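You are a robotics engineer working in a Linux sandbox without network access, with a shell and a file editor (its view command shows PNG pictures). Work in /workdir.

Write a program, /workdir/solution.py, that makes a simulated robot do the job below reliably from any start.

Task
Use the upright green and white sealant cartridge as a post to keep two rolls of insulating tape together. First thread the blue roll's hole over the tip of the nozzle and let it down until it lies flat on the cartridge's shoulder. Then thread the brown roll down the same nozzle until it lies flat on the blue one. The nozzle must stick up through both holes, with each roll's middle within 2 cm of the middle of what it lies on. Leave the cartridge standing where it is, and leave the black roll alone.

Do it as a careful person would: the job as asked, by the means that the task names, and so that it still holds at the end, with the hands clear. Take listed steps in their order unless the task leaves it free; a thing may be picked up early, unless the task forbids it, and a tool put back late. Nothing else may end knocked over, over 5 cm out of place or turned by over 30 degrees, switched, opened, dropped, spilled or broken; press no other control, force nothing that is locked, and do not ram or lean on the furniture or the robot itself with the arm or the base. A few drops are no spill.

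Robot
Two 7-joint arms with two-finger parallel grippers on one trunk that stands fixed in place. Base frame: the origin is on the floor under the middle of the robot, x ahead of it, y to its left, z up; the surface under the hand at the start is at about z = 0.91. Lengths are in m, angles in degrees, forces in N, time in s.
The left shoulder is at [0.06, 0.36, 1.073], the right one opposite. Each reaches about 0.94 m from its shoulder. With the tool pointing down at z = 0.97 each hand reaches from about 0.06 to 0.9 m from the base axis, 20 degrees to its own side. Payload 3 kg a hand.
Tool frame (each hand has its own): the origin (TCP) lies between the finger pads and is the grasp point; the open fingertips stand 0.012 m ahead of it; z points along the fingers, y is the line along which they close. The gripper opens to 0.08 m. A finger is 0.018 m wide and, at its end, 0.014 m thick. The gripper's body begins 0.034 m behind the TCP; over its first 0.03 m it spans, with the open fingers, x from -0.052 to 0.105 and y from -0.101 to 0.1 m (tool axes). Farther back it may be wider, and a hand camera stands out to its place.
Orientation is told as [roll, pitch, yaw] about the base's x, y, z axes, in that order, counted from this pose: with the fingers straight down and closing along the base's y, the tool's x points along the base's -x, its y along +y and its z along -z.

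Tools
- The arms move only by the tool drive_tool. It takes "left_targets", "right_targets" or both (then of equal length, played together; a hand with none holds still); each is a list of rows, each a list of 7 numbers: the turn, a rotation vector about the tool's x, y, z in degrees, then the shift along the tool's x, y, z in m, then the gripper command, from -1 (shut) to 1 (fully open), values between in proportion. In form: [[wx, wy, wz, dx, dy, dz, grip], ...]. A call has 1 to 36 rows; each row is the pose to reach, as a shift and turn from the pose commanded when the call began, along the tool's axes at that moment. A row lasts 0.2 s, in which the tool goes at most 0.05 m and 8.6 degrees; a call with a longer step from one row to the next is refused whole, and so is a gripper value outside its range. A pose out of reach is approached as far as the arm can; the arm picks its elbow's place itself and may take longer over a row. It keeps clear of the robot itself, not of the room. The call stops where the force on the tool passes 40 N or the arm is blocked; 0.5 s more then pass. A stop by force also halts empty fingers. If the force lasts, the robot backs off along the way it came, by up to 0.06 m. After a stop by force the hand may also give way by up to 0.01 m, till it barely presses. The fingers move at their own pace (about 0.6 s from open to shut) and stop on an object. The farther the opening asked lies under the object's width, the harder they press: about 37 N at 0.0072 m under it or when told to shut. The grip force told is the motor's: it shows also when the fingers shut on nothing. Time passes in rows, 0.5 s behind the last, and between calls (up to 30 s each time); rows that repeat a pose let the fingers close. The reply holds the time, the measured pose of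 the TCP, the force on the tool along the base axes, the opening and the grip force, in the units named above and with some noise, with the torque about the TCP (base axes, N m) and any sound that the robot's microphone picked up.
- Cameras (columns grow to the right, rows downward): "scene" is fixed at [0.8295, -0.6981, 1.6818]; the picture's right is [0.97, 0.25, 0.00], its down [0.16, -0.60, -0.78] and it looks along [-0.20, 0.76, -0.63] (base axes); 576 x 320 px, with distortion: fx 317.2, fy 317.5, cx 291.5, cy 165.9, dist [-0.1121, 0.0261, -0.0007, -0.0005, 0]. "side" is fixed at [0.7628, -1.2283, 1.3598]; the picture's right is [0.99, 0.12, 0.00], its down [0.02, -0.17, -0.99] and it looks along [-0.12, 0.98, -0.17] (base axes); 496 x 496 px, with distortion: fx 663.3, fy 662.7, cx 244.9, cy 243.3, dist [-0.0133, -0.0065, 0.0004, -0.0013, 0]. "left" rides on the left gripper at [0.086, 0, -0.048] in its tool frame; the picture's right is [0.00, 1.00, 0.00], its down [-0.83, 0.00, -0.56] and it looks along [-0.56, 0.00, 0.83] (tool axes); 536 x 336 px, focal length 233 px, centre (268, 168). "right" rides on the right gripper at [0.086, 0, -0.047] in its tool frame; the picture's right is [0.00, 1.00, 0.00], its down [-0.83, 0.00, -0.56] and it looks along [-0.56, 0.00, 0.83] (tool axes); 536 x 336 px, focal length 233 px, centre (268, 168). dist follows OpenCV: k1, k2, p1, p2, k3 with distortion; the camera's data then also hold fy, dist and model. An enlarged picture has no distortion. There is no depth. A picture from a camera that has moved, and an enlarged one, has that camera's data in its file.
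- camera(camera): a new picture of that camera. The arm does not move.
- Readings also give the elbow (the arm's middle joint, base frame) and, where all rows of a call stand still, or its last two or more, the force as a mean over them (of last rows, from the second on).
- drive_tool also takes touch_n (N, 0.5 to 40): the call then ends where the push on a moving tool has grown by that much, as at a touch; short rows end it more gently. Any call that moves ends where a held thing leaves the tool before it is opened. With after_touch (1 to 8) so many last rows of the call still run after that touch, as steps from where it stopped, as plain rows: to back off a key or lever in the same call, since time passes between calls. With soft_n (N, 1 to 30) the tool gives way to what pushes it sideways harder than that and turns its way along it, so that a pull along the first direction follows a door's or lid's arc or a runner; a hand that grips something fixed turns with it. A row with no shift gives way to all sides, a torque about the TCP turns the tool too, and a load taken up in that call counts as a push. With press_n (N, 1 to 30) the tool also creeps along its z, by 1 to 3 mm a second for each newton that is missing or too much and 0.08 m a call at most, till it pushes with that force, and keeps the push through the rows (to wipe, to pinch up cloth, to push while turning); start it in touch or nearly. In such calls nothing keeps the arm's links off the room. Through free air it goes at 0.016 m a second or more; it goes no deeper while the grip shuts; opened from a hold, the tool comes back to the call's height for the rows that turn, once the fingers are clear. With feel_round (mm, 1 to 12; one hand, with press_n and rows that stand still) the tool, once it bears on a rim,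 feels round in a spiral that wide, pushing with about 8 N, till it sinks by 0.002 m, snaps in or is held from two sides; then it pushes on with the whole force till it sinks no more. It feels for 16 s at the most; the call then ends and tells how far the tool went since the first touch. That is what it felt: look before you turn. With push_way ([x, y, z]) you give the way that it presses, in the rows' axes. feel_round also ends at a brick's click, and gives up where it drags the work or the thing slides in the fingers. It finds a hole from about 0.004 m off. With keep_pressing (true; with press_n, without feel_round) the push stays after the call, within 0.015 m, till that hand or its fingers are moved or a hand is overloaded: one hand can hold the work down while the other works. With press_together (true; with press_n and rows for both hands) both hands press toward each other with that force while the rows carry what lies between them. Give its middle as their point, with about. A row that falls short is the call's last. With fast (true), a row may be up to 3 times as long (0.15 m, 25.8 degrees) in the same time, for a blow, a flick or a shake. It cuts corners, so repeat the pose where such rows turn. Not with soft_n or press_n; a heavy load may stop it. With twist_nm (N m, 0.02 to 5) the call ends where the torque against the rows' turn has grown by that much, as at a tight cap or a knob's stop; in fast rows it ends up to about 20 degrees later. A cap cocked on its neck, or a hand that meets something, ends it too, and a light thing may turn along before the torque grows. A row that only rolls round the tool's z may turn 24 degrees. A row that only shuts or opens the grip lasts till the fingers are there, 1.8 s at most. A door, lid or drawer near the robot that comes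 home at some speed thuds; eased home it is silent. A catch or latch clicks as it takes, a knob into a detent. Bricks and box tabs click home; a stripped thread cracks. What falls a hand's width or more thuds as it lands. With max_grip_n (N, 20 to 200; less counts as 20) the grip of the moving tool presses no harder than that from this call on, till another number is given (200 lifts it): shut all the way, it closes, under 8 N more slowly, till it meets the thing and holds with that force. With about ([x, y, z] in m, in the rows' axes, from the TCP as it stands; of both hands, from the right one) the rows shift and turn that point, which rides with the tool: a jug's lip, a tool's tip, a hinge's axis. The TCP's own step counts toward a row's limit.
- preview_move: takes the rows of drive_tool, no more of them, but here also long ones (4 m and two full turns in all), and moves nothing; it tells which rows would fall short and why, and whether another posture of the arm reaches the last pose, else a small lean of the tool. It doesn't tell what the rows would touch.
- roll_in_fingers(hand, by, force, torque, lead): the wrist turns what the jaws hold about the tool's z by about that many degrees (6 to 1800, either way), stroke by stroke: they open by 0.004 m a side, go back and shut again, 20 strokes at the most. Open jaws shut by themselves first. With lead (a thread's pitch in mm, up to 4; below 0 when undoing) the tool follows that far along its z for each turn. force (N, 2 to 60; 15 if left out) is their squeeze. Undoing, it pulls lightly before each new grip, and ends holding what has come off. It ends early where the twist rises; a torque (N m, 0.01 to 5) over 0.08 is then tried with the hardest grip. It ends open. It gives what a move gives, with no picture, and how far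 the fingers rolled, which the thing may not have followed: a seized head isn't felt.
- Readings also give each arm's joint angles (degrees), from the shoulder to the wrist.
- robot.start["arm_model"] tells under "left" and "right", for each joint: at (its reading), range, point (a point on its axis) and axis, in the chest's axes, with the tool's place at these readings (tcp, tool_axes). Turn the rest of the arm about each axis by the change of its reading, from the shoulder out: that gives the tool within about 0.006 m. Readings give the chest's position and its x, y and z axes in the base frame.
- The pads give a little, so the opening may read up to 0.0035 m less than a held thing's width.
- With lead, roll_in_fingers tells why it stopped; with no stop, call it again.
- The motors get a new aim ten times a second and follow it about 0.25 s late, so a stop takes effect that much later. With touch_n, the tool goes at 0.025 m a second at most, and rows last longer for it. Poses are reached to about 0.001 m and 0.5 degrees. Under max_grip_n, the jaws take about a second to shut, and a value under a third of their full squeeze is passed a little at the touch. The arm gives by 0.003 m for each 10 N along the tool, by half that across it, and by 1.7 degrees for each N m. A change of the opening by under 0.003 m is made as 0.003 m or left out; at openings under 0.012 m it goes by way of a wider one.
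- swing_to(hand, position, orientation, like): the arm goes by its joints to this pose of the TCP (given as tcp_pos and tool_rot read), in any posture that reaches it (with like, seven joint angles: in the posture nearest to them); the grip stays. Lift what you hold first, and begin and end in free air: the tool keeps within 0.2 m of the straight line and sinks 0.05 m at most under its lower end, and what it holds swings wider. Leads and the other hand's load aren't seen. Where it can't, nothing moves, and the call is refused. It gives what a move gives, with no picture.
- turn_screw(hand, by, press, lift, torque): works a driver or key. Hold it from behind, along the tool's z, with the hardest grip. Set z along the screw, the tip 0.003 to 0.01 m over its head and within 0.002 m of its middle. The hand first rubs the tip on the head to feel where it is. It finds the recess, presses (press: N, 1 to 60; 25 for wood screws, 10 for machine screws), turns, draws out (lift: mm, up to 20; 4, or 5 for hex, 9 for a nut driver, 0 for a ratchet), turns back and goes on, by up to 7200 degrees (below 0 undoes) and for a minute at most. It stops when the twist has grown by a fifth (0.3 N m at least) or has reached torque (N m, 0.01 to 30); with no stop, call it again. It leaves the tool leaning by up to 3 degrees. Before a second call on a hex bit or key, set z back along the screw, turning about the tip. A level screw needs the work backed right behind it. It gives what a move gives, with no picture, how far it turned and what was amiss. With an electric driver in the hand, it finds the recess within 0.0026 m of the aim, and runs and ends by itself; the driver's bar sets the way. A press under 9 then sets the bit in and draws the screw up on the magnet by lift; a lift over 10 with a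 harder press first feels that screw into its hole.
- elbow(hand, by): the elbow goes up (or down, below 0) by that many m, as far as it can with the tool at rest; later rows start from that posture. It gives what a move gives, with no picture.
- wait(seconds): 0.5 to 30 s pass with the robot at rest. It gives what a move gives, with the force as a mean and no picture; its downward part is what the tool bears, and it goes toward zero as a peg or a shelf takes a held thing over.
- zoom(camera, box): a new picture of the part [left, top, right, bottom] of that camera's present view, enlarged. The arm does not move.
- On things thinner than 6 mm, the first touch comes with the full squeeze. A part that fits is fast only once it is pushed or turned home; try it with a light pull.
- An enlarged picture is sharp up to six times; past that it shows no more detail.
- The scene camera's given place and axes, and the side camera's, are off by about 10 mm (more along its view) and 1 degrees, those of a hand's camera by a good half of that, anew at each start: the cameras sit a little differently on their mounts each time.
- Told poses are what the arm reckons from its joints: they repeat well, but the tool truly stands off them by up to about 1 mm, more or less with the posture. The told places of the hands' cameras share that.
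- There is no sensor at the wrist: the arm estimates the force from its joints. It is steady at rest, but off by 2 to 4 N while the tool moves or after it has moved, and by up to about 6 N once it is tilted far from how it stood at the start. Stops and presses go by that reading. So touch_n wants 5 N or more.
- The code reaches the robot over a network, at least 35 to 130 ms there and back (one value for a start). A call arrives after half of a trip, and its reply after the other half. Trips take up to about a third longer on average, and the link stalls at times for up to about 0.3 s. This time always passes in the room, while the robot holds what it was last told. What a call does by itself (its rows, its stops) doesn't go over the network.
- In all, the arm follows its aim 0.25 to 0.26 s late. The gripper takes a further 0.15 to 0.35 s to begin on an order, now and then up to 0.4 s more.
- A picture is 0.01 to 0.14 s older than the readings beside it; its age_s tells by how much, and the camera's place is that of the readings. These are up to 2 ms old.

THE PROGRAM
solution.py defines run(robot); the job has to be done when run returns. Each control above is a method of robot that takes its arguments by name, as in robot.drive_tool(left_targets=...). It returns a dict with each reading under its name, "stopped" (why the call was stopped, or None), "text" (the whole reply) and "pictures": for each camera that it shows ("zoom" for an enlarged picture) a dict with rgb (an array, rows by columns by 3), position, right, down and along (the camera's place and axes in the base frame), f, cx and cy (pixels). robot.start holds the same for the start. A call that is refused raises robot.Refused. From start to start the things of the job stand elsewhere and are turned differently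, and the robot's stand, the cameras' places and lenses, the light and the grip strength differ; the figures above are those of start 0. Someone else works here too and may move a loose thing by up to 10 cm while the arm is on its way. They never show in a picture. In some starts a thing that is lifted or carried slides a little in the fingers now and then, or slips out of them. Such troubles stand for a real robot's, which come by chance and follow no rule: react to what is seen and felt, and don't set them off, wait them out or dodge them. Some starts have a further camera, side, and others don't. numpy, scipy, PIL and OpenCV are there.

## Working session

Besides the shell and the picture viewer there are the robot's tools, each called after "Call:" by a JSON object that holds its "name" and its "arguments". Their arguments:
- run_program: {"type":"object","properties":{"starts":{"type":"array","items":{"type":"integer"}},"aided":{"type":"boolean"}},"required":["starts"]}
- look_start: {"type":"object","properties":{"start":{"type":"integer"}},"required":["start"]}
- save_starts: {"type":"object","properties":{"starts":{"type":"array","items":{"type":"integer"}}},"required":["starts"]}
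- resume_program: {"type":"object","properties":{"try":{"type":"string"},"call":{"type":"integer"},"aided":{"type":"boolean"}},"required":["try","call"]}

Start 0 reads:
clock: 0.0
left_tcp_pos: [0.3847, 0.144, 1.3919]
left_tool_rot: [0.0, 0.0, 0.0]
left_contact_force: [0.0, 0.0, 0.0]
left_moment: [0.0, 0.0, 0.0]
left_width: 0.08
left_gripper_force: 0.0
left_joint angles: [21.4, -21.2, 8.4, 92.1, 3.2, 108.9, 30.3]
left_elbow: [0.02, 0.3629, 1.3972]
right_tcp_pos: [0.4685, -0.2165, 1.3894]
right_tool_rot: [0.0, -0.1, 0.0]
right_contact_force: [0.0, 0.0, 0.0]
right_moment: [0.0, 0.0, 0.0]
right_width: 0.08
right_gripper_force: 0.1
right_joint angles: [8.5, -13.9, 8.6, 85.8, 2.1, 107.9, 17.5]
right_elbow: [0.0609, -0.3471, 1.3989]
chest position: [-0.0001, -0.0002, 1.073]
chest axes: [[1.0, -0.0002, 0.0], [0.0002, 1.0, 0.0], [0.0, 0.0, 1.0]]
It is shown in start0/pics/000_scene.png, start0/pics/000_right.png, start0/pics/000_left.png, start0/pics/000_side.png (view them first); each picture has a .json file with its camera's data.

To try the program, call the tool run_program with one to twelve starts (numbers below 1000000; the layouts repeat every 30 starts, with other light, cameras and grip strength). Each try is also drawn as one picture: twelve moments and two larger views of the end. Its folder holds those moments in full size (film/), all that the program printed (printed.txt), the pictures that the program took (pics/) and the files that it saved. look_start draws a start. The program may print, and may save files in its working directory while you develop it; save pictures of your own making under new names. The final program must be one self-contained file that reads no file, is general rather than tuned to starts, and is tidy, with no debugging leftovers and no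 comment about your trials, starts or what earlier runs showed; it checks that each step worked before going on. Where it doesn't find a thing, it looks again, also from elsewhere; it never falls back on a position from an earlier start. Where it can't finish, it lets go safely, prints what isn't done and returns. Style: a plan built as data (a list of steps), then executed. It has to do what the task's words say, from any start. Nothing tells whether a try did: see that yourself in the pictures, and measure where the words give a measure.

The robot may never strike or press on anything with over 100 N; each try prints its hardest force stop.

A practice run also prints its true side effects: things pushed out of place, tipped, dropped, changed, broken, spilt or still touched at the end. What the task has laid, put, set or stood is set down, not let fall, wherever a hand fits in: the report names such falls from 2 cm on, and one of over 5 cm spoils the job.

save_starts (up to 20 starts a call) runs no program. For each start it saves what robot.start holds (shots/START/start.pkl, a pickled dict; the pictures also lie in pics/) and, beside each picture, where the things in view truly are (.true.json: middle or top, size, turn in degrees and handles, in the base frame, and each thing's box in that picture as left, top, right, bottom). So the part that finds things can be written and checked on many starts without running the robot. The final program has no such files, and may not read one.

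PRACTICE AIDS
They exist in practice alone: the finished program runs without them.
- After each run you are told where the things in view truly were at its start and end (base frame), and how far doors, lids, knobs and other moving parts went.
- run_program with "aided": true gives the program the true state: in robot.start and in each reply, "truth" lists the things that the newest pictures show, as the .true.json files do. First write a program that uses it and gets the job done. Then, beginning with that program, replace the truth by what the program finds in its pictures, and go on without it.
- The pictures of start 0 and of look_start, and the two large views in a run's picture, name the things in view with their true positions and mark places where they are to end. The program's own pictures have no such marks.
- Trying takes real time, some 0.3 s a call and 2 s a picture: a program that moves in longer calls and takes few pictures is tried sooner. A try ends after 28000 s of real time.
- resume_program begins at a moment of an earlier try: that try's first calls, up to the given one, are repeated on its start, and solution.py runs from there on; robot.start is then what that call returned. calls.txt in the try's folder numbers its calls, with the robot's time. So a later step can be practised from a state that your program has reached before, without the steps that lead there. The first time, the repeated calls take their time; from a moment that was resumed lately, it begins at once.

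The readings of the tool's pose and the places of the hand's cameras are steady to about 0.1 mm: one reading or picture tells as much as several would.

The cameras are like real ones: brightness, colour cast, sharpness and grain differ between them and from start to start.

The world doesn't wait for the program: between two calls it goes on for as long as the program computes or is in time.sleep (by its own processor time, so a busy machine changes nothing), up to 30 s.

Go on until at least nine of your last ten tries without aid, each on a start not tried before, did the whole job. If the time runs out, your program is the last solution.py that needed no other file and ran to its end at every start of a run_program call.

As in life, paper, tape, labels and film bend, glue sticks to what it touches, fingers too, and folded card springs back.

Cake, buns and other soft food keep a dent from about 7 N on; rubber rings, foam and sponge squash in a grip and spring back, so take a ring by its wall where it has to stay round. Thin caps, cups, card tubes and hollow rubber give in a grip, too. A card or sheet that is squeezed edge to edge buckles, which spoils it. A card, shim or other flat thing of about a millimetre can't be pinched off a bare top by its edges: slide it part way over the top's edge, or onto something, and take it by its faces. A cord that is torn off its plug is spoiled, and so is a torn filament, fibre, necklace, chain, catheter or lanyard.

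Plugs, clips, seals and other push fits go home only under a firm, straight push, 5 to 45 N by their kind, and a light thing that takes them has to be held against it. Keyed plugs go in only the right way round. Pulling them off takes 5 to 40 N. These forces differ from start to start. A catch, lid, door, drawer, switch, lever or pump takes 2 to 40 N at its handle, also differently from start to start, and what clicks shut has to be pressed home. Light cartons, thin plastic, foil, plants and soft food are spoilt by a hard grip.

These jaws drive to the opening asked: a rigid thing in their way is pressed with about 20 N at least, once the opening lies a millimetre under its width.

```bash
cd /workdir; ls -laR . | head -50; cat start0/pics/*.json; nproc; free -g; python3 -V; pip list 2>/dev/null
```

```text
.:
total 16
drwxr-xr-x  4 agent agent 4096 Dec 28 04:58 .
drwxr-xr-x 22 root  root  4096 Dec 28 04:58 ..
drwxr-xr-x  2 agent agent 4096 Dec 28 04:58 pics
drwxr-xr-x  3 agent agent 4096 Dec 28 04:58 start0

./pics:
total 8
drwxr-xr-x 2 agent agent 4096 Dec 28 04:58 .
drwxr-xr-x 4 agent agent 4096 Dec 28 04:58 ..

./start0:
total 12
drwxr-xr-x 3 agent agent 4096 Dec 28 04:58 .
drwxr-xr-x 4 agent agent 4096 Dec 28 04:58 ..
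drwxr-xr-x 2 agent agent 4096 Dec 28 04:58 pics

./start0/pics:
total 1060
drwxr-xr-x 2 agent agent   4096 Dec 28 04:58 .
drwxr-xr-x 3 agent agent   4096 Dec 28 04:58 ..
-rw-r--r-- 1 agent agent    196 Jan  1  1970 000_left.json
-rw-r--r-- 1 agent agent 218519 Jan  1  1970 000_left.png
-rw-r--r-- 1 agent agent    197 Jan  1  1970 000_right.json
-rw-r--r-- 1 agent agent 241181 Jan  1  1970 000_right.png
-rw-r--r-- 1 agent agent    275 Jan  1  1970 000_scene.json
-rw-r--r-- 1 agent agent 286019 Jan  1  1970 000_scene.png
-rw-r--r-- 1 agent agent    276 Jan  1  1970 000_side.json
-rw-r--r-- 1 agent agent 308227 Jan  1  1970 000_side.png
{"position": [0.2997, 0.1431, 1.4382], "right": [-0.0014, 1.0, -0.0007], "down": [0.8266, 0.0016, 0.5628], "along": [0.5628, 0.0002, -0.8266], "f": 233.1, "cx": 268.0, "cy": 168.0, "age_s": 0.108}{"position": [0.3829, -0.217, 1.4376], "right": [-0.0008, 1.0, -0.0009], "down": [0.8255, 0.0011, 0.5645], "along": [0.5645, -0.0003, -0.8255], "f": 233.1, "cx": 268.0, "cy": 168.0, "age_s": 0.093}{"position": [0.8295, -0.6981, 1.6818], "right": [0.9676, 0.2527, 0.0], "down": [0.158, -0.605, -0.7804], "along": [-0.1972, 0.755, -0.6253], "f": 317.2, "cx": 291.5, "cy": 165.9, "fy": 317.5, "dist": [-0.1121, 0.0261, -0.0007, -0.0005, 0], "model": "radial", "age_s": 0.097}{"position": [0.7628, -1.2283, 1.3598], "right": [0.9929, 0.1187, 0.0], "down": [0.0203, -0.17, -0.9852], "along": [-0.1169, 0.9783, -0.1712], "f": 663.3, "cx": 244.9, "cy": 243.3, "fy": 662.7, "dist": [-0.0133, -0.0065, 0.0004, -0.0013, 0], "model": "radial", "age_s": 0.107}2
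               total        used        free      shared  buff/cache   available
Mem:               3           0           3           0           0           3
Swap:              0           0           0
Python 3.13.15
```

View /workdir/start0/pics/000_scene.png

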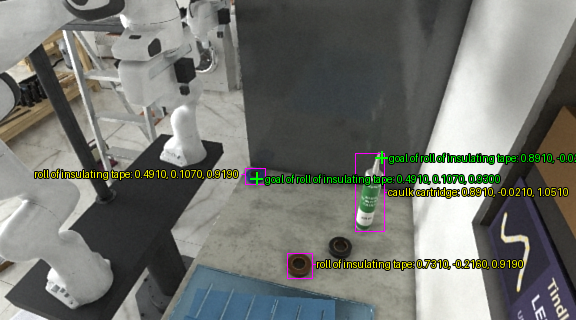

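View /workdir/start0/pics/000_right.png

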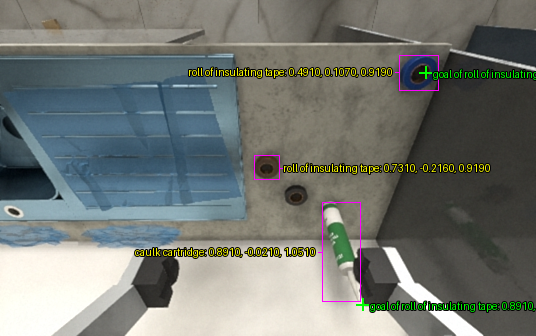

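View /workdir/start0/pics/000_left.png

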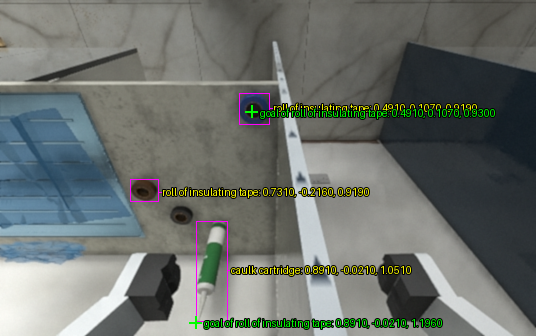

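View /workdir/start0/pics/000_side.png

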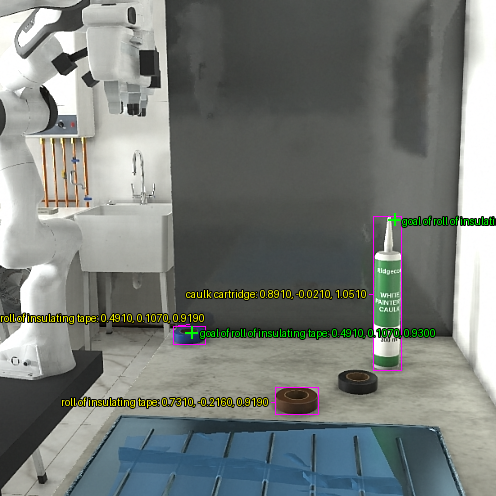

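Call:
{"name": "save_starts", "arguments": {"starts": [0,1,2,3,4,5,6,7,8,9,10,11,12,13,14,15,16,17,18,19]}}

```text
shots/0: start.pkl, pics/000_scene.true.json, pics/000_right.true.json, pics/000_left.true.json, pics/000_side.true.json
shots/1: start.pkl, pics/000_scene.true.json, pics/000_right.true.json, pics/000_left.true.json, pics/000_side.true.json
shots/2: start.pkl, pics/000_scene.true.json, pics/000_right.true.json, pics/000_left.true.json, pics/000_side.true.json
shots/3: start.pkl, pics/000_scene.true.json, pics/000_right.true.json, pics/000_left.true.json, pics/000_side.true.json
shots/4: start.pkl, pics/000_scene.true.json, pics/000_right.true.json, pics/000_left.true.json, pics/000_side.true.json
shots/5: start.pkl, pics/000_scene.true.json, pics/000_right.true.json, pics/000_left.true.json, pics/000_side.true.json
shots/6: start.pkl, pics/000_scene.true.json, pics/000_right.true.json, pics/000_left.true.json, pics/000_side.true.json
shots/7: start.pkl, pics/000_scene.true.json, pics/000_right.true.json, pics/000_left.true.json, pics/000_side.true.json
shots/8: start.pkl, pics/000_scene.true.json, pics/000_right.true.json, pics/000_left.true.json, pics/000_side.true.json
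shots/9: start.pkl, pics/000_scene.true.json, pics/000_right.true.json, pics/000_left.true.json, pics/000_side.true.json
shots/10: start.pkl, pics/000_scene.true.json, pics/000_right.true.json, pics/000_left.true.json, pics/000_side.true.json
shots/11: start.pkl, pics/000_scene.true.json, pics/000_right.true.json, pics/000_left.true.json, pics/000_side.true.json
shots/12: start.pkl, pics/000_scene.true.json, pics/000_right.true.json, pics/000_left.true.json, pics/000_side.true.json
shots/13: start.pkl, pics/000_scene.true.json, pics/000_right.true.json, pics/000_left.true.json, pics/000_side.true.json
shots/14: start.pkl, pics/000_scene.true.json, pics/000_right.true.json, pics/000_left.true.json, pics/000_side.true.json
shots/15: start.pkl, pics/000_scene.true.json, pics/000_right.true.json, pics/000_left.true.json, pics/000_side.true.json
shots/16: start.pkl, pics/000_scene.true.json, pics/000_right.true.json, pics/000_left.true.json, pics/000_side.true.json
shots/17: start.pkl, pics/000_scene.true.json, pics/000_right.true.json, pics/000_left.true.json, pics/000_side.true.json
shots/18: start.pkl, pics/000_scene.true.json, pics/000_right.true.json, pics/000_left.true.json, pics/000_side.true.json
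shots/19: start.pkl, pics/000_scene.true.json, pics/000_right.true.json, pics/000_left.true.json, pics/000_side.true.json
```

```bash
cd /workdir; ls -R shots/1; for f in shots/0/pics/*.true.json; do echo $f; cat $f; echo; done; python3 -c "
import pickle
s=pickle.load(open('shots/0/start.pkl','rb'))
for k,v in s.items():
    if k=='pictures':
        for c,p in v.items(): print(c,{a:(b if a!='rgb' else b.shape) for a,b in p.items()})
    else: print(k,v)
"; python3 -c "
import numpy, scipy, cv2, PIL; print(numpy.__version__, scipy.__version__, cv2.__version__, PIL.__version__)"; python3 -c "import matplotlib"
```

```text
shots/1:
pics
start.pkl

shots/1/pics:
000_left.json
000_left.png
000_left.true.json
000_right.json
000_right.png
000_right.true.json
000_scene.json
000_scene.png
000_scene.true.json
000_side.json
000_side.png
000_side.true.json
shots/0/pics/000_left.true.json
{"time_s": 0.0, "things": [{"name": "roll of insulating tape", "centre": [0.491, 0.107, 0.919], "size": [0.068, 0.068, 0.019], "yaw": -79.0, "tilt": 0, "foot_top_z": [0.91, 0.929], "box": [239, 93, 269, 124]}, {"name": "caulk cartridge", "centre": [0.891, -0.021, 1.051], "size": [0.048, 0.048, 0.283], "yaw": 11.0, "tilt": 0, "foot_top_z": [0.91, 1.193], "box": [196, 221, 227, 321]}, {"name": "roll of insulating tape", "centre": [0.731, -0.216, 0.919], "size": [0.068, 0.068, 0.019], "yaw": 52.0, "tilt": 0, "foot_top_z": [0.91, 0.929], "box": [130, 179, 158, 201]}]}
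shots/0/pics/000_right.true.json
{"time_s": 0.0, "things": [{"name": "roll of insulating tape", "centre": [0.491, 0.107, 0.919], "size": [0.068, 0.068, 0.019], "yaw": -79.0, "tilt": 0, "foot_top_z": [0.91, 0.929], "box": [399, 55, 438, 90]}, {"name": "caulk cartridge", "centre": [0.891, -0.021, 1.051], "size": [0.048, 0.048, 0.283], "yaw": 11.0, "tilt": 0, "foot_top_z": [0.91, 1.193], "box": [322, 202, 360, 301]}, {"name": "roll of insulating tape", "centre": [0.731, -0.216, 0.919], "size": [0.068, 0.068, 0.019], "yaw": 52.0, "tilt": 0, "foot_top_z": [0.91, 0.929], "box": [254, 155, 279, 179]}]}
shots/0/pics/000_scene.true.json
{"time_s": 0.0, "things": [{"name": "roll of insulating tape", "centre": [0.491, 0.107, 0.919], "size": [0.068, 0.068, 0.019], "yaw": -79.0, "tilt": 0, "foot_top_z": [0.91, 0.929], "box": [245, 168, 265, 184]}, {"name": "caulk cartridge", "centre": [0.891, -0.021, 1.051], "size": [0.048, 0.048, 0.283], "yaw": 11.0, "tilt": 0, "foot_top_z": [0.91, 1.193], "box": [355, 153, 384, 231]}, {"name": "roll of insulating tape", "centre": [0.731, -0.216, 0.919], "size": [0.068, 0.068, 0.019], "yaw": 52.0, "tilt": 0, "foot_top_z": [0.91, 0.929], "box": [287, 253, 312, 278]}]}
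shots/0/pics/000_side.true.json
{"time_s": 0.0, "things": [{"name": "roll of insulating tape", "centre": [0.491, 0.107, 0.919], "size": [0.068, 0.068, 0.019], "yaw": -79.0, "tilt": 0, "foot_top_z": [0.91, 0.929], "box": [173, 326, 205, 344]}, {"name": "caulk cartridge", "centre": [0.891, -0.021, 1.051], "size": [0.048, 0.048, 0.283], "yaw": 11.0, "tilt": 0, "foot_top_z": [0.91, 1.193], "box": [373, 216, 401, 370]}, {"name": "roll of insulating tape", "centre": [0.731, -0.216, 0.919], "size": [0.068, 0.068, 0.019], "yaw": 52.0, "tilt": 0, "foot_top_z": [0.91, 0.929], "box": [275, 387, 318, 414]}]}
stopped None
text clock: 0.0
left_tcp_pos: [0.3847, 0.144, 1.3919]
left_tool_rot: [0.0, 0.0, 0.0]
left_contact_force: [0.0, 0.0, 0.0]
left_moment: [0.0, 0.0, 0.0]
left_width: 0.08
left_gripper_force: 0.0
left_joint angles: [21.4, -21.2, 8.4, 92.1, 3.2, 108.9, 30.3]
left_elbow: [0.02, 0.3629, 1.3972]
right_tcp_pos: [0.4685, -0.2165, 1.3894]
right_tool_rot: [0.0, -0.1, 0.0]
right_contact_force: [0.0, 0.0, 0.0]
right_moment: [0.0, 0.0, 0.0]
right_width: 0.08
right_gripper_force: 0.1
right_joint angles: [8.5, -13.9, 8.6, 85.8, 2.1, 107.9, 17.5]
right_elbow: [0.0609, -0.3471, 1.3989]
chest position: [-0.0001, -0.0002, 1.073]
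chest axes: [[1.0, -0.0002, 0.0], [0.0002, 1.0, 0.0], [0.0, 0.0, 1.0]]
clock 0.0
left_tcp_pos [0.3847, 0.144, 1.3919]
left_tool_rot [0.0, 0.0, 0.0]
left_contact_force [0.0, 0.0, 0.0]
left_moment [0.0, 0.0, 0.0]
left_width 0.08
left_gripper_force 0.0
left_joint angles [21.4, -21.2, 8.4, 92.1, 3.2, 108.9, 30.3]
left_elbow [0.02, 0.3629, 1.3972]
right_tcp_pos [0.4685, -0.2165, 1.3894]
right_tool_rot [0.0, -0.1, 0.0]
right_contact_force [0.0, 0.0, 0.0]
right_moment [0.0, 0.0, 0.0]
right_width 0.08
right_gripper_force 0.1
right_joint angles [8.5, -13.9, 8.6, 85.8, 2.1, 107.9, 17.5]
right_elbow [0.0609, -0.3471, 1.3989]
chest position [-0.0001, -0.0002, 1.073]
chest axes [[1.0, -0.0002, 0.0], [0.0002, 1.0, 0.0], [0.0, 0.0, 1.0]]
scene {'position': array([ 0.8295, -0.6981,  1.6818]), 'right': array([0.9676, 0.2527, 0.    ]), 'down': array([ 0.158 , -0.605 , -0.7804]), 'along': array([-0.1972,  0.755 , -0.6253]), 'f': 317.2, 'cx': 291.5, 'cy': 165.9, 'fy': 317.5, 'dist': array([-0.1121,  0.0261, -0.0007, -0.0005,  0.    ]), 'model': 'radial', 'age_s': 0.097, 'rgb': (320, 576, 3)}
right {'position': array([ 0.3829, -0.217 ,  1.4376]), 'right': array([-8.e-04,  1.e+00, -9.e-04]), 'down': array([0.8255, 0.0011, 0.5645]), 'along': array([ 5.645e-01, -3.000e-04, -8.255e-01]), 'f': 233.1, 'cx': 268.0, 'cy': 168.0, 'age_s': 0.093, 'rgb': (336, 536, 3)}
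left {'position': array([0.2997, 0.1431, 1.4382]), 'right': array([-1.4e-03,  1.0e+00, -7.0e-04]), 'down': array([0.8266, 0.0016, 0.5628]), 'along': array([ 5.628e-01,  2.000e-04, -8.266e-01]), 'f': 233.1, 'cx': 268.0, 'cy': 168.0, 'age_s': 0.108, 'rgb': (336, 536, 3)}
side {'position': array([ 0.7628, -1.2283,  1.3598]), 'right': array([0.9929, 0.1187, 0.    ]), 'down': array([ 0.0203, -0.17  , -0.9852]), 'along': array([-0.1169,  0.9783, -0.1712]), 'f': 663.3, 'cx': 244.9, 'cy': 243.3, 'fy': 662.7, 'dist': array([-0.0133, -0.0065,  0.0004, -0.0013,  0.    ]), 'model': 'radial', 'age_s': 0.107, 'rgb': (496, 496, 3)}
arm_model {'left': {'at': [21.42, -21.15, 8.42, 92.1, 3.21, 108.85, 30.32], 'range': [[-164.0, 164.0], [-99.0, 99.0], [-164.0, 164.0], [6.0, 174.0], [-164.0, 164.0], [-33.0, 179.0], [-209.0, 119.0]], 'point': [[0.06, 0.36, 0.0], [0.06, 0.36, 0.0], [-0.0462, 0.4016, 0.2947], [0.0203, 0.3626, 0.3242], [0.3088, 0.1886, 0.526], [0.3088, 0.1886, 0.526], [0.3847, 0.1442, 0.4189]], 'axis': [[0.0, 0.0, -1.0], [0.3651, 0.931, 0.0], [0.336, -0.1318, -0.9326], [0.4884, 0.871, 0.0529], [-0.8172, 0.4777, -0.3225], [0.5048, 0.8633, -0.0002], [0.0007, -0.0002, 1.0]], 'slides': [False, False, False, False, False, False, False], 'tcp': [0.3846, 0.1442, 0.3189], 'tool_axes': [[-1.0, 0.0, 0.0007], [0.0, 1.0, 0.0002], [-0.0007, 0.0002, -1.0]]}, 'right': {'at': [8.46, -13.94, 8.56, 85.8, 2.13, 107.92, 17.46], 'range': [[-164.0, 164.0], [-99.0, 99.0], [-164.0, 164.0], [6.0, 174.0], [-164.0, 164.0], [-33.0, 179.0], [-209.0, 119.0]], 'point': [[0.06, -0.36, 0.0], [0.06, -0.36, 0.0], [-0.0153, -0.3712, 0.3067], [0.0612, -0.3474, 0.3263], [0.3845, -0.2426, 0.5233], [0.3845, -0.2426, 0.5233], [0.4685, -0.2162, 0.4163]], 'axis': [[0.0, 0.0, 1.0], [-0.1472, 0.9891, 0.0], [-0.2383, -0.0355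, 0.9706], [-0.2885, 0.9568, -0.0359], [0.9075, 0.2851, 0.3086], [-0.2996, 0.9541, -0.0006], [0.001, -0.0003, -1.0]], 'slides': [False, False, False, False, False, False, False], 'tcp': [0.4686, -0.2163, 0.3163], 'tool_axes': [[-1.0, 0.0005, -0.001], [0.0005, 1.0, -0.0003], [0.001, -0.0003, -1.0]]}}
2.3.5 1.16.1 4.12.0 12.3.0Traceback (most recent call last):
  File "<string>", line 1, in <module>
    import matplotlib
ModuleNotFoundError: No module named 'matplotlib'
```

Call:
{"name": "save_starts", "arguments": {"starts": [20,21,22,23,24,25,26,27,28,29,30,31,32,33,34,35,36,37,38,39]}}

```text
shots/20: start.pkl, pics/000_scene.true.json, pics/000_right.true.json, pics/000_left.true.json, pics/000_side.true.json
shots/21: start.pkl, pics/000_scene.true.json, pics/000_right.true.json, pics/000_left.true.json, pics/000_side.true.json
shots/22: start.pkl, pics/000_scene.true.json, pics/000_right.true.json, pics/000_left.true.json, pics/000_side.true.json
shots/23: start.pkl, pics/000_scene.true.json, pics/000_right.true.json, pics/000_left.true.json, pics/000_side.true.json
shots/24: start.pkl, pics/000_scene.true.json, pics/000_right.true.json, pics/000_left.true.json, pics/000_side.true.json
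shots/25: start.pkl, pics/000_scene.true.json, pics/000_right.true.json, pics/000_left.true.json, pics/000_side.true.json
shots/26: start.pkl, pics/000_scene.true.json, pics/000_right.true.json, pics/000_left.true.json, pics/000_side.true.json
shots/27: start.pkl, pics/000_scene.true.json, pics/000_right.true.json, pics/000_left.true.json, pics/000_side.true.json
shots/28: start.pkl, pics/000_scene.true.json, pics/000_right.true.json, pics/000_left.true.json, pics/000_side.true.json
shots/29: start.pkl, pics/000_scene.true.json, pics/000_right.true.json, pics/000_left.true.json, pics/000_side.true.json
shots/30: start.pkl, pics/000_scene.true.json, pics/000_right.true.json, pics/000_left.true.json, pics/000_side.true.json
shots/31: start.pkl, pics/000_scene.true.json, pics/000_right.true.json, pics/000_left.true.json, pics/000_side.true.json
shots/32: start.pkl, pics/000_scene.true.json, pics/000_right.true.json, pics/000_left.true.json, pics/000_side.true.json
shots/33: start.pkl, pics/000_scene.true.json, pics/000_right.true.json, pics/000_left.true.json, pics/000_side.true.json
shots/34: start.pkl, pics/000_scene.true.json, pics/000_right.true.json, pics/000_left.true.json, pics/000_side.true.json
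shots/35: start.pkl, pics/000_scene.true.json, pics/000_right.true.json, pics/000_left.true.json, pics/000_side.true.json
shots/36: start.pkl, pics/000_scene.true.json, pics/000_right.true.json, pics/000_left.true.json, pics/000_side.true.json
shots/37: start.pkl, pics/000_scene.true.json, pics/000_right.true.json, pics/000_left.true.json, pics/000_side.true.json
shots/38: start.pkl, pics/000_scene.true.json, pics/000_right.true.json, pics/000_left.true.json, pics/000_side.true.json
shots/39: start.pkl, pics/000_scene.true.json, pics/000_right.true.json, pics/000_left.true.json, pics/000_side.true.json
```

```bash
cd /workdir; cat > tab.py <<'E'
import pickle,json,glob,numpy as np,os
for i in range(40):
    s=pickle.load(open(f'shots/{i}/start.pkl','rb'))
    th={}
    for f in glob.glob(f'shots/{i}/pics/*.true.json'):
        for t in json.load(open(f))['things']:
            th[(t['name'][:5],tuple(t['centre']))]=t
    print(i,list(s['pictures']), s['left_tcp_pos'],s['right_tcp_pos'],s['left_tool_rot'],s['right_tool_rot'],s['chest position'])
    for k,t in th.items(): print('    ',k,t['size'],t['foot_top_z'],t['yaw'])
E
python3 tab.py
```

```text
0 ['scene', 'right', 'left', 'side'] [0.3847, 0.144, 1.3919] [0.4685, -0.2165, 1.3894] [0.0, 0.0, 0.0] [0.0, -0.1, 0.0] [-0.0001, -0.0002, 1.073]
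     ('roll ', (0.491, 0.107, 0.919)) [0.068, 0.068, 0.019] [0.91, 0.929] -79.0
     ('caulk', (0.891, -0.021, 1.051)) [0.048, 0.048, 0.283] [0.91, 1.193] 11.0
     ('roll ', (0.731, -0.216, 0.919)) [0.068, 0.068, 0.019] [0.91, 0.929] 52.0
1 ['scene', 'right', 'left', 'side'] [0.3034, 0.1456, 1.3915] [0.4475, -0.1875, 1.3588] [0.0, 0.2, 0.0] [0.0, 0.1, 0.0] [-0.0001, 0.0001, 1.0731]
     ('roll ', (0.425, 0.175, 0.919)) [0.068, 0.068, 0.019] [0.91, 0.929] 177.0
     ('caulk', (0.629, -0.013, 1.051)) [0.048, 0.048, 0.283] [0.91, 1.193] 16.0
     ('roll ', (0.615, -0.158, 0.919)) [0.068, 0.068, 0.019] [0.91, 0.929] -172.0
2 ['scene', 'right', 'left', 'side'] [0.2633, 0.4074, 1.4112] [0.3323, 0.0451, 1.3889] [0.0, 0.0, 0.0] [0.0, -0.1, 0.0] [0.0, 0.0002, 1.073]
     ('roll ', (0.451, 0.443, 0.919)) [0.068, 0.068, 0.019] [0.91, 0.929] -70.0
     ('caulk', (0.359, 0.483, 1.051)) [0.048, 0.048, 0.283] [0.91, 1.193] -39.0
     ('roll ', (0.246, 0.174, 0.919)) [0.068, 0.068, 0.019] [0.91, 0.929] 31.0
3 ['scene', 'right', 'left', 'side'] [0.5731, 0.3597, 1.3064] [0.5104, -0.2356, 1.382] [0.0, 0.0, -0.1] [0.0, 0.0, 0.0] [-0.0001, 0.0, 1.073]
     ('roll ', (0.662, 0.017, 0.919)) [0.068, 0.068, 0.019] [0.91, 0.929] 119.0
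     ('caulk', (0.774, 0.015, 1.051)) [0.048, 0.048, 0.283] [0.91, 1.193] -173.0
     ('roll ', (0.462, -0.179, 0.919)) [0.068, 0.068, 0.019] [0.91, 0.929] -46.0
4 ['scene', 'right', 'left', 'side'] [0.4291, 0.2268, 1.3792] [0.4689, -0.1249, 1.3801] [0.0, 0.0, 0.0] [0.0, 0.1, -0.1] [-0.0002, -0.0001, 1.0729]
     ('roll ', (0.79, 0.189, 0.919)) [0.068, 0.068, 0.019] [0.91, 0.929] -65.0
     ('caulk', (0.938, 0.186, 1.051)) [0.048, 0.048, 0.283] [0.91, 1.193] 87.0
     ('roll ', (0.784, -0.071, 0.919)) [0.068, 0.068, 0.019] [0.91, 0.929] -51.0
5 ['scene', 'right', 'left', 'side'] [0.3998, 0.275, 1.4041] [0.458, -0.1606, 1.39] [0.0, -0.1, 0.1] [0.0, 0.0, 0.0] [0.0001, -0.0001, 1.0731]
     ('roll ', (0.706, 0.114, 0.919)) [0.068, 0.068, 0.019] [0.91, 0.929] -157.0
     ('caulk', (0.811, 0.144, 1.051)) [0.048, 0.048, 0.283] [0.91, 1.193] -95.0
     ('roll ', (0.56, -0.006, 0.919)) [0.068, 0.068, 0.019] [0.91, 0.929] 128.0
6 ['scene', 'right', 'left', 'side'] [0.3977, 0.1044, 1.346] [0.4764, -0.2251, 1.3368] [0.0, 0.0, 0.1] [-0.1, 0.0, -0.1] [-0.0, -0.0001, 1.073]
     ('roll ', (0.881, 0.048, 0.919)) [0.068, 0.068, 0.019] [0.91, 0.929] 33.0
     ('caulk', (0.671, -0.04, 1.051)) [0.048, 0.048, 0.283] [0.91, 1.193] 56.0
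     ('roll ', (0.591, -0.183, 0.919)) [0.068, 0.068, 0.019] [0.91, 0.929] 89.0
7 ['scene', 'right', 'left', 'side'] [0.5732, 0.3603, 1.3065] [0.442, -0.3302, 1.4098] [0.0, 0.0, 0.0] [0.0, 0.1, 0.0] [-0.0001, 0.0, 1.0731]
     ('roll ', (0.419, -0.05, 0.919)) [0.068, 0.068, 0.019] [0.91, 0.929] -179.0
     ('caulk', (0.917, -0.196, 1.051)) [0.048, 0.048, 0.283] [0.91, 1.193] 3.0
     ('roll ', (0.543, -0.292, 0.919)) [0.068, 0.068, 0.019] [0.91, 0.929] 44.0
8 ['scene', 'right', 'left', 'side'] [0.4295, 0.3484, 1.423] [0.4103, 0.0203, 1.3334] [0.0, 0.0, 0.1] [0.0, 0.0, 0.0] [0.0001, 0.0, 1.073]
     ('roll ', (0.85, 0.312, 0.919)) [0.068, 0.068, 0.019] [0.91, 0.929] -94.0
     ('caulk', (0.793, 0.425, 1.051)) [0.048, 0.048, 0.283] [0.91, 1.193] -116.0
     ('roll ', (0.722, 0.209, 0.919)) [0.068, 0.068, 0.019] [0.91, 0.929] -22.0
9 ['scene', 'right', 'left', 'side'] [0.3007, 0.1498, 1.4353] [0.4647, -0.1406, 1.39] [0.0, 0.0, 0.0] [-0.1, 0.1, -0.1] [-0.0, -0.0, 1.073]
     ('roll ', (0.637, 0.02, 0.919)) [0.068, 0.068, 0.019] [0.91, 0.929] -85.0
     ('caulk', (0.728, 0.146, 1.051)) [0.048, 0.048, 0.283] [0.91, 1.193] 123.0
     ('roll ', (0.465, -0.068, 0.919)) [0.068, 0.068, 0.019] [0.91, 0.929] -41.0
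10 ['scene', 'right', 'left', 'side'] [0.4489, 0.1855, 1.3604] [0.389, -0.1313, 1.4148] [0.0, 0.1, 0.0] [0.0, 0.0, -0.1] [-0.0, -0.0001, 1.073]
     ('roll ', (0.695, 0.1, 0.919)) [0.068, 0.068, 0.019] [0.91, 0.929] 134.0
     ('caulk', (0.827, -0.068, 1.051)) [0.048, 0.048, 0.283] [0.91, 1.193] 34.0
     ('roll ', (0.721, -0.028, 0.919)) [0.068, 0.068, 0.019] [0.91, 0.929] -142.0
11 ['scene', 'right', 'left', 'side'] [0.395, 0.2822, 1.4145] [0.3977, -0.1027, 1.3907] [0.0, 0.1, 0.2] [0.0, 0.0, -0.1] [0.0001, -0.0001, 1.073]
     ('roll ', (0.792, 0.141, 0.919)) [0.068, 0.068, 0.019] [0.91, 0.929] 95.0
     ('caulk', (0.895, 0.278, 1.051)) [0.048, 0.048, 0.283] [0.91, 1.193] 143.0
     ('roll ', (0.655, 0.097, 0.919)) [0.068, 0.068, 0.019] [0.91, 0.929] 127.0
12 ['scene', 'right', 'left', 'side'] [0.3343, 0.0276, 1.4112] [0.4752, -0.4023, 1.3607] [-0.1, 0.1, -0.2] [0.0, 0.0, 0.0] [0.0, 0.0001, 1.0729]
     ('roll ', (0.636, -0.149, 0.919)) [0.068, 0.068, 0.019] [0.91, 0.929] 157.0
     ('caulk', (0.793, -0.255, 1.051)) [0.048, 0.048, 0.283] [0.91, 1.193] -64.0
     ('roll ', (0.587, -0.277, 0.919)) [0.068, 0.068, 0.019] [0.91, 0.929] -158.0
13 ['scene', 'right', 'left', 'side'] [0.5732, 0.3601, 1.3068] [0.4323, -0.219, 1.3921] [0.0, -0.1, 0.0] [-0.1, 0.1, -0.2] [0.0001, 0.0001, 1.0729]
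     ('roll ', (0.712, -0.064, 0.919)) [0.068, 0.068, 0.019] [0.91, 0.929] -117.0
     ('caulk', (0.697, 0.033, 1.051)) [0.048, 0.048, 0.283] [0.91, 1.193] -36.0
     ('roll ', (0.48, -0.111, 0.919)) [0.068, 0.068, 0.019] [0.91, 0.929] 147.0
14 ['scene', 'right', 'left', 'side'] [0.4618, 0.2423, 1.3637] [0.4929, -0.1971, 1.3406] [0.1, -0.1, -0.1] [0.0, 0.0, 0.0] [0.0, -0.0001, 1.0729]
     ('roll ', (0.711, 0.189, 0.919)) [0.068, 0.068, 0.019] [0.91, 0.929] 116.0
     ('caulk', (0.862, 0.117, 1.051)) [0.048, 0.048, 0.283] [0.91, 1.193] 3.0
     ('roll ', (0.809, -0.12, 0.919)) [0.068, 0.068, 0.019] [0.91, 0.929] 158.0
15 ['scene', 'right', 'left', 'side'] [0.3697, 0.178, 1.3526] [0.3917, -0.1228, 1.4122] [0.0, 0.0, 0.0] [0.0, 0.0, 0.0] [0.0, 0.0002, 1.0729]
     ('roll ', (0.635, 0.081, 0.919)) [0.068, 0.068, 0.019] [0.91, 0.929] -152.0
     ('caulk', (0.891, 0.14, 1.051)) [0.048, 0.048, 0.283] [0.91, 1.193] 113.0
     ('roll ', (0.528, -0.139, 0.919)) [0.068, 0.068, 0.019] [0.91, 0.929] 172.0
16 ['scene', 'right', 'left', 'side'] [0.4549, 0.1685, 1.3397] [0.3761, -0.1637, 1.4372] [0.0, 0.0, 0.0] [0.0, 0.0, 0.0] [0.0001, -0.0, 1.073]
     ('roll ', (0.904, 0.084, 0.919)) [0.068, 0.068, 0.019] [0.91, 0.929] -146.0
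     ('caulk', (0.886, -0.063, 1.051)) [0.048, 0.048, 0.283] [0.91, 1.193] 6.0
     ('roll ', (0.798, -0.043, 0.919)) [0.068, 0.068, 0.019] [0.91, 0.929] 139.0
17 ['scene', 'right', 'left', 'side'] [0.3148, 0.1194, 1.3619] [0.4494, -0.1828, 1.3997] [0.0, 0.2, 0.2] [0.0, 0.0, 0.0] [-0.0, 0.0001, 1.073]
     ('roll ', (0.857, 0.035, 0.919)) [0.068, 0.068, 0.019] [0.91, 0.929] 22.0
     ('caulk', (0.661, 0.036, 1.051)) [0.048, 0.048, 0.283] [0.91, 1.193] -19.0
     ('roll ', (0.631, -0.077, 0.919)) [0.068, 0.068, 0.019] [0.91, 0.929] -45.0
18 ['scene', 'right', 'left', 'side'] [0.3978, 0.1022, 1.3854] [0.4237, -0.2366, 1.4238] [0.0, 0.0, 0.0] [0.0, 0.0, 0.0] [-0.0, -0.0001, 1.0729]
     ('roll ', (0.787, 0.011, 0.919)) [0.068, 0.068, 0.019] [0.91, 0.929] 7.0
     ('caulk', (0.877, -0.109, 1.051)) [0.048, 0.048, 0.283] [0.91, 1.193] -92.0
     ('roll ', (0.63, -0.186, 0.919)) [0.068, 0.068, 0.019] [0.91, 0.929] -89.0
19 ['scene', 'right', 'left', 'side'] [0.4229, 0.2376, 1.3401] [0.4463, -0.19, 1.3495] [-0.1, 0.0, 0.0] [0.0, 0.1, 0.0] [0.0001, 0.0001, 1.0731]
     ('roll ', (0.735, 0.123, 0.919)) [0.068, 0.068, 0.019] [0.91, 0.929] -128.0
     ('caulk', (0.598, -0.034, 1.051)) [0.048, 0.048, 0.283] [0.91, 1.193] 163.0
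     ('roll ', (0.496, -0.038, 0.919)) [0.068, 0.068, 0.019] [0.91, 0.929] -64.0
20 ['scene', 'right', 'left', 'side'] [0.3108, 0.1267, 1.4034] [0.4425, -0.1988, 1.3998] [0.0, 0.0, 0.0] [0.0, 0.0, 0.0] [-0.0, -0.0, 1.073]
     ('roll ', (0.432, 0.0, 0.919)) [0.068, 0.068, 0.019] [0.91, 0.929] 163.0
     ('caulk', (0.863, -0.073, 1.051)) [0.048, 0.048, 0.283] [0.91, 1.193] -94.0
     ('roll ', (0.503, -0.125, 0.919)) [0.068, 0.068, 0.019] [0.91, 0.929] -131.0
21 ['scene', 'right', 'left', 'side'] [0.3, 0.1503, 1.4237] [0.4426, -0.1991, 1.3948] [-0.1, -0.1, -0.1] [0.0, 0.0, 0.0] [0.0002, 0.0001, 1.073]
     ('roll ', (0.648, 0.096, 0.919)) [0.068, 0.068, 0.019] [0.91, 0.929] 156.0
     ('caulk', (0.874, 0.02, 1.051)) [0.048, 0.048, 0.283] [0.91, 1.193] -32.0
     ('roll ', (0.603, -0.167, 0.919)) [0.068, 0.068, 0.019] [0.91, 0.929] 178.0
22 ['scene', 'right', 'left', 'side'] [0.4195, 0.3431, 1.3377] [0.4054, -0.065, 1.3816] [0.0, 0.0, 0.0] [0.0, 0.0, 0.0] [-0.0002, 0.0, 1.0729]
     ('roll ', (0.724, 0.271, 0.919)) [0.068, 0.068, 0.019] [0.91, 0.929] 118.0
     ('caulk', (0.82, 0.383, 1.051)) [0.048, 0.048, 0.283] [0.91, 1.193] 171.0
     ('roll ', (0.628, 0.038, 0.919)) [0.068, 0.068, 0.019] [0.91, 0.929] -39.0
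23 ['scene', 'right', 'left', 'side'] [0.3165, 0.112, 1.4414] [0.411, -0.258, 1.4299] [0.0, 0.0, 0.0] [0.0, 0.0, 0.0] [0.0, 0.0001, 1.0729]
     ('roll ', (0.837, 0.099, 0.919)) [0.068, 0.068, 0.019] [0.91, 0.929] -53.0
     ('caulk', (0.482, -0.021, 1.051)) [0.048, 0.048, 0.283] [0.91, 1.193] -153.0
     ('roll ', (0.678, -0.208, 0.919)) [0.068, 0.068, 0.019] [0.91, 0.929] -115.0
24 ['scene', 'right', 'left', 'side'] [0.3422, 0.419, 1.4017] [0.4082, 0.0448, 1.3139] [-0.1, 0.1, -0.1] [0.1, -0.1, 0.0] [0.0002, 0.0, 1.073]
     ('roll ', (0.462, 0.643, 0.919)) [0.068, 0.068, 0.019] [0.91, 0.929] -18.0
     ('caulk', (0.588, 0.523, 1.051)) [0.048, 0.048, 0.283] [0.91, 1.193] 165.0
     ('roll ', (0.598, 0.663, 0.919)) [0.068, 0.068, 0.019] [0.91, 0.929] -11.0
25 ['scene', 'right', 'left', 'side'] [0.3341, -0.0332, 1.3721] [0.3536, -0.3928, 1.4286] [0.0, 0.0, 0.0] [0.0, 0.0, 0.0] [-0.0, 0.0002, 1.073]
     ('roll ', (0.718, -0.613, 0.919)) [0.068, 0.068, 0.019] [0.91, 0.929] -68.0
     ('caulk', (0.648, -0.557, 1.051)) [0.048, 0.048, 0.283] [0.91, 1.193] 146.0
     ('roll ', (0.481, -0.711, 0.919)) [0.068, 0.068, 0.019] [0.91, 0.929] 116.0
26 ['scene', 'right', 'left', 'side'] [0.3932, 0.1176, 1.3752] [0.4547, -0.2951, 1.3597] [0.0, 0.0, 0.0] [0.2, 0.1, 0.0] [0.0, 0.0, 1.073]
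     ('roll ', (0.794, 0.073, 0.919)) [0.068, 0.068, 0.019] [0.91, 0.929] -172.0
     ('caulk', (0.5, -0.186, 1.051)) [0.048, 0.048, 0.283] [0.91, 1.193] 47.0
     ('roll ', (0.652, -0.142, 0.919)) [0.068, 0.068, 0.019] [0.91, 0.929] -51.0
27 ['scene', 'right', 'left', 'side'] [0.4571, 0.1643, 1.3697] [0.3174, -0.111, 1.4432] [0.0, 0.0, 0.0] [0.0, 0.0, 0.0] [0.0, -0.0001, 1.0728]
     ('roll ', (0.747, 0.154, 0.919)) [0.068, 0.068, 0.019] [0.91, 0.929] 133.0
     ('caulk', (0.765, 0.006, 1.051)) [0.048, 0.048, 0.283] [0.91, 1.193] -146.0
     ('roll ', (0.705, -0.131, 0.919)) [0.068, 0.068, 0.019] [0.91, 0.929] 7.0
28 ['scene', 'right', 'left', 'side'] [0.3798, 0.1558, 1.4199] [0.4491, -0.1827, 1.3659] [-0.1, 0.0, 0.0] [0.0, -0.1, 0.1] [-0.0001, -0.0, 1.073]
     ('roll ', (0.777, 0.014, 0.919)) [0.068, 0.068, 0.019] [0.91, 0.929] 62.0
     ('caulk', (0.925, 0.027, 1.051)) [0.048, 0.048, 0.283] [0.91, 1.193] 83.0
     ('roll ', (0.703, -0.133, 0.919)) [0.068, 0.068, 0.019] [0.91, 0.929] -119.0
29 ['scene', 'right', 'left', 'side'] [0.4526, 0.1745, 1.3504] [0.4322, -0.2201, 1.4257] [-0.1, 0.0, 0.0] [0.0, 0.0, 0.0] [-0.0001, -0.0, 1.0729]
     ('roll ', (0.792, -0.048, 0.919)) [0.068, 0.068, 0.019] [0.91, 0.929] -117.0
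     ('caulk', (0.909, -0.086, 1.051)) [0.048, 0.048, 0.283] [0.91, 1.193] -5.0
     ('roll ', (0.787, -0.179, 0.919)) [0.068, 0.068, 0.019] [0.91, 0.929] 29.0
30 ['scene', 'right', 'left', 'side'] [0.3981, 0.1022, 1.3529] [0.4873, -0.195, 1.3875] [-0.1, 0.0, 0.1] [0.0, 0.0, 0.0] [-0.0001, -0.0001, 1.0728]
     ('roll ', (0.491, 0.107, 0.919)) [0.068, 0.068, 0.019] [0.91, 0.929] -79.0
     ('caulk', (0.891, -0.021, 1.051)) [0.048, 0.048, 0.283] [0.91, 1.193] 11.0
     ('roll ', (0.731, -0.216, 0.919)) [0.068, 0.068, 0.019] [0.91, 0.929] 52.0
31 ['scene', 'right', 'left', 'side'] [0.3091, 0.1294, 1.3518] [0.4368, -0.2116, 1.3986] [0.1, 0.0, -0.1] [0.0, 0.0, 0.0] [-0.0, -0.0002, 1.0728]
     ('roll ', (0.425, 0.175, 0.919)) [0.068, 0.068, 0.019] [0.91, 0.929] 177.0
     ('caulk', (0.629, -0.013, 1.051)) [0.048, 0.048, 0.283] [0.91, 1.193] 16.0
     ('roll ', (0.615, -0.158, 0.919)) [0.068, 0.068, 0.019] [0.91, 0.929] -172.0
32 ['scene', 'right', 'left', 'side'] [0.3165, 0.3675, 1.4323] [0.3357, 0.0232, 1.3722] [0.0, 0.0, 0.0] [0.1, 0.0, -0.1] [-0.0, -0.0001, 1.073]
     ('roll ', (0.451, 0.443, 0.919)) [0.068, 0.068, 0.019] [0.91, 0.929] -70.0
     ('caulk', (0.359, 0.483, 1.051)) [0.048, 0.048, 0.283] [0.91, 1.193] -39.0
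     ('roll ', (0.246, 0.174, 0.919)) [0.068, 0.068, 0.019] [0.91, 0.929] 31.0
33 ['scene', 'right', 'left', 'side'] [0.5732, 0.3608, 1.3058] [0.4282, -0.2275, 1.4089] [0.1, 0.1, 0.0] [0.0, 0.0, 0.1] [-0.0002, 0.0, 1.0731]
     ('roll ', (0.662, 0.017, 0.919)) [0.068, 0.068, 0.019] [0.91, 0.929] 119.0
     ('caulk', (0.774, 0.015, 1.051)) [0.048, 0.048, 0.283] [0.91, 1.193] -173.0
     ('roll ', (0.462, -0.179, 0.919)) [0.068, 0.068, 0.019] [0.91, 0.929] -46.0
34 ['scene', 'right', 'left', 'side'] [0.4145, 0.2527, 1.422] [0.4038, -0.076, 1.4068] [0.0, 0.0, 0.0] [0.0, 0.0, -0.1] [0.0001, 0.0001, 1.073]
     ('roll ', (0.79, 0.189, 0.919)) [0.068, 0.068, 0.019] [0.91, 0.929] -65.0
     ('caulk', (0.938, 0.186, 1.051)) [0.048, 0.048, 0.283] [0.91, 1.193] 87.0
     ('roll ', (0.784, -0.071, 0.919)) [0.068, 0.068, 0.019] [0.91, 0.929] -51.0
35 ['scene', 'right', 'left', 'side'] [0.4358, 0.213, 1.4068] [0.462, -0.1479, 1.3933] [0.0, 0.0, 0.0] [0.0, 0.0, 0.0] [0.0001, -0.0001, 1.0729]
     ('roll ', (0.706, 0.114, 0.919)) [0.068, 0.068, 0.019] [0.91, 0.929] -157.0
     ('caulk', (0.811, 0.144, 1.051)) [0.048, 0.048, 0.283] [0.91, 1.193] -95.0
     ('roll ', (0.56, -0.006, 0.919)) [0.068, 0.068, 0.019] [0.91, 0.929] 128.0
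36 ['scene', 'right', 'left', 'side'] [0.3133, 0.1206, 1.3342] [0.4457, -0.1904, 1.3514] [0.0, 0.0, 0.0] [0.0, 0.0, 0.0] [-0.0001, 0.0, 1.0731]
     ('roll ', (0.881, 0.048, 0.919)) [0.068, 0.068, 0.019] [0.91, 0.929] 33.0
     ('caulk', (0.671, -0.04, 1.051)) [0.048, 0.048, 0.283] [0.91, 1.193] 56.0
     ('roll ', (0.591, -0.183, 0.919)) [0.068, 0.068, 0.019] [0.91, 0.929] 89.0
37 ['scene', 'right', 'left', 'side'] [0.5732, 0.3599, 1.3431] [0.3699, -0.3584, 1.3429] [0.0, 0.0, 0.0] [0.0, 0.0, 0.0] [0.0002, 0.0001, 1.0729]
     ('roll ', (0.419, -0.05, 0.919)) [0.068, 0.068, 0.019] [0.91, 0.929] -179.0
     ('caulk', (0.917, -0.196, 1.051)) [0.048, 0.048, 0.283] [0.91, 1.193] 3.0
     ('roll ', (0.543, -0.292, 0.919)) [0.068, 0.068, 0.019] [0.91, 0.929] 44.0
38 ['scene', 'right', 'left', 'side'] [0.4395, 0.3578, 1.4046] [0.3347, -0.0263, 1.4376] [0.0, -0.1, 0.0] [0.0, 0.0, 0.0] [0.0002, -0.0001, 1.0731]
     ('roll ', (0.85, 0.312, 0.919)) [0.068, 0.068, 0.019] [0.91, 0.929] -94.0
     ('caulk', (0.793, 0.425, 1.051)) [0.048, 0.048, 0.283] [0.91, 1.193] -116.0
     ('roll ', (0.722, 0.209, 0.919)) [0.068, 0.068, 0.019] [0.91, 0.929] -22.0
39 ['scene', 'right', 'left', 'side'] [0.2959, 0.1586, 1.4376] [0.4482, -0.1851, 1.3392] [0.1, 0.0, -0.1] [0.1, -0.1, 0.0] [0.0001, 0.0001, 1.0731]
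     ('roll ', (0.637, 0.02, 0.919)) [0.068, 0.068, 0.019] [0.91, 0.929] -85.0
     ('caulk', (0.728, 0.146, 1.051)) [0.048, 0.048, 0.283] [0.91, 1.193] 123.0
     ('roll ', (0.465, -0.068, 0.919)) [0.068, 0.068, 0.019] [0.91, 0.929] -41.0
```

```bash
cd /workdir; mkdir -p v; cat > mont.py <<'E'
import pickle,numpy as np,cv2,sys
def mont(cam,ids,cols,name,sc=1):
    ims=[]
    for i in ids:
        s=pickle.load(open(f'shots/{i}/start.pkl','rb'))
        im=s['pictures'][cam]['rgb'][:,:,::-1].copy()
        im=cv2.resize(im,(int((576 if cam=='scene' else 536 if cam!='side' else 496)*sc),int((320 if cam=='scene' else 336 if cam!='side' else 496)*sc)),interpolation=cv2.INTER_AREA)
        cv2.putText(im,str(i),(5,20),0,0.7,(0,255,255),2)
        ims.append(im)
    while len(ims)%cols: ims.append(ims[0]*0)
    cv2.imwrite(name,np.vstack([np.hstack(ims[k:k+cols]) for k in range(0,len(ims),cols)]))
mont('scene',range(0,15),3,'v/sc0.png')
mont('scene',range(15,30),3,'v/sc1.png')
mont('right',range(0,15),3,'v/r0.png')
mont('right',range(15,30),3,'v/r1.png')
mont('left',range(0,15),3,'v/l0.png')
mont('left',range(15,30),3,'v/l1.png')
mont('side',range(0,15),4,'v/sd0.png')
mont('side',range(15,30),4,'v/sd1.png')
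E
python3 mont.py
```

```text
(no output)
```

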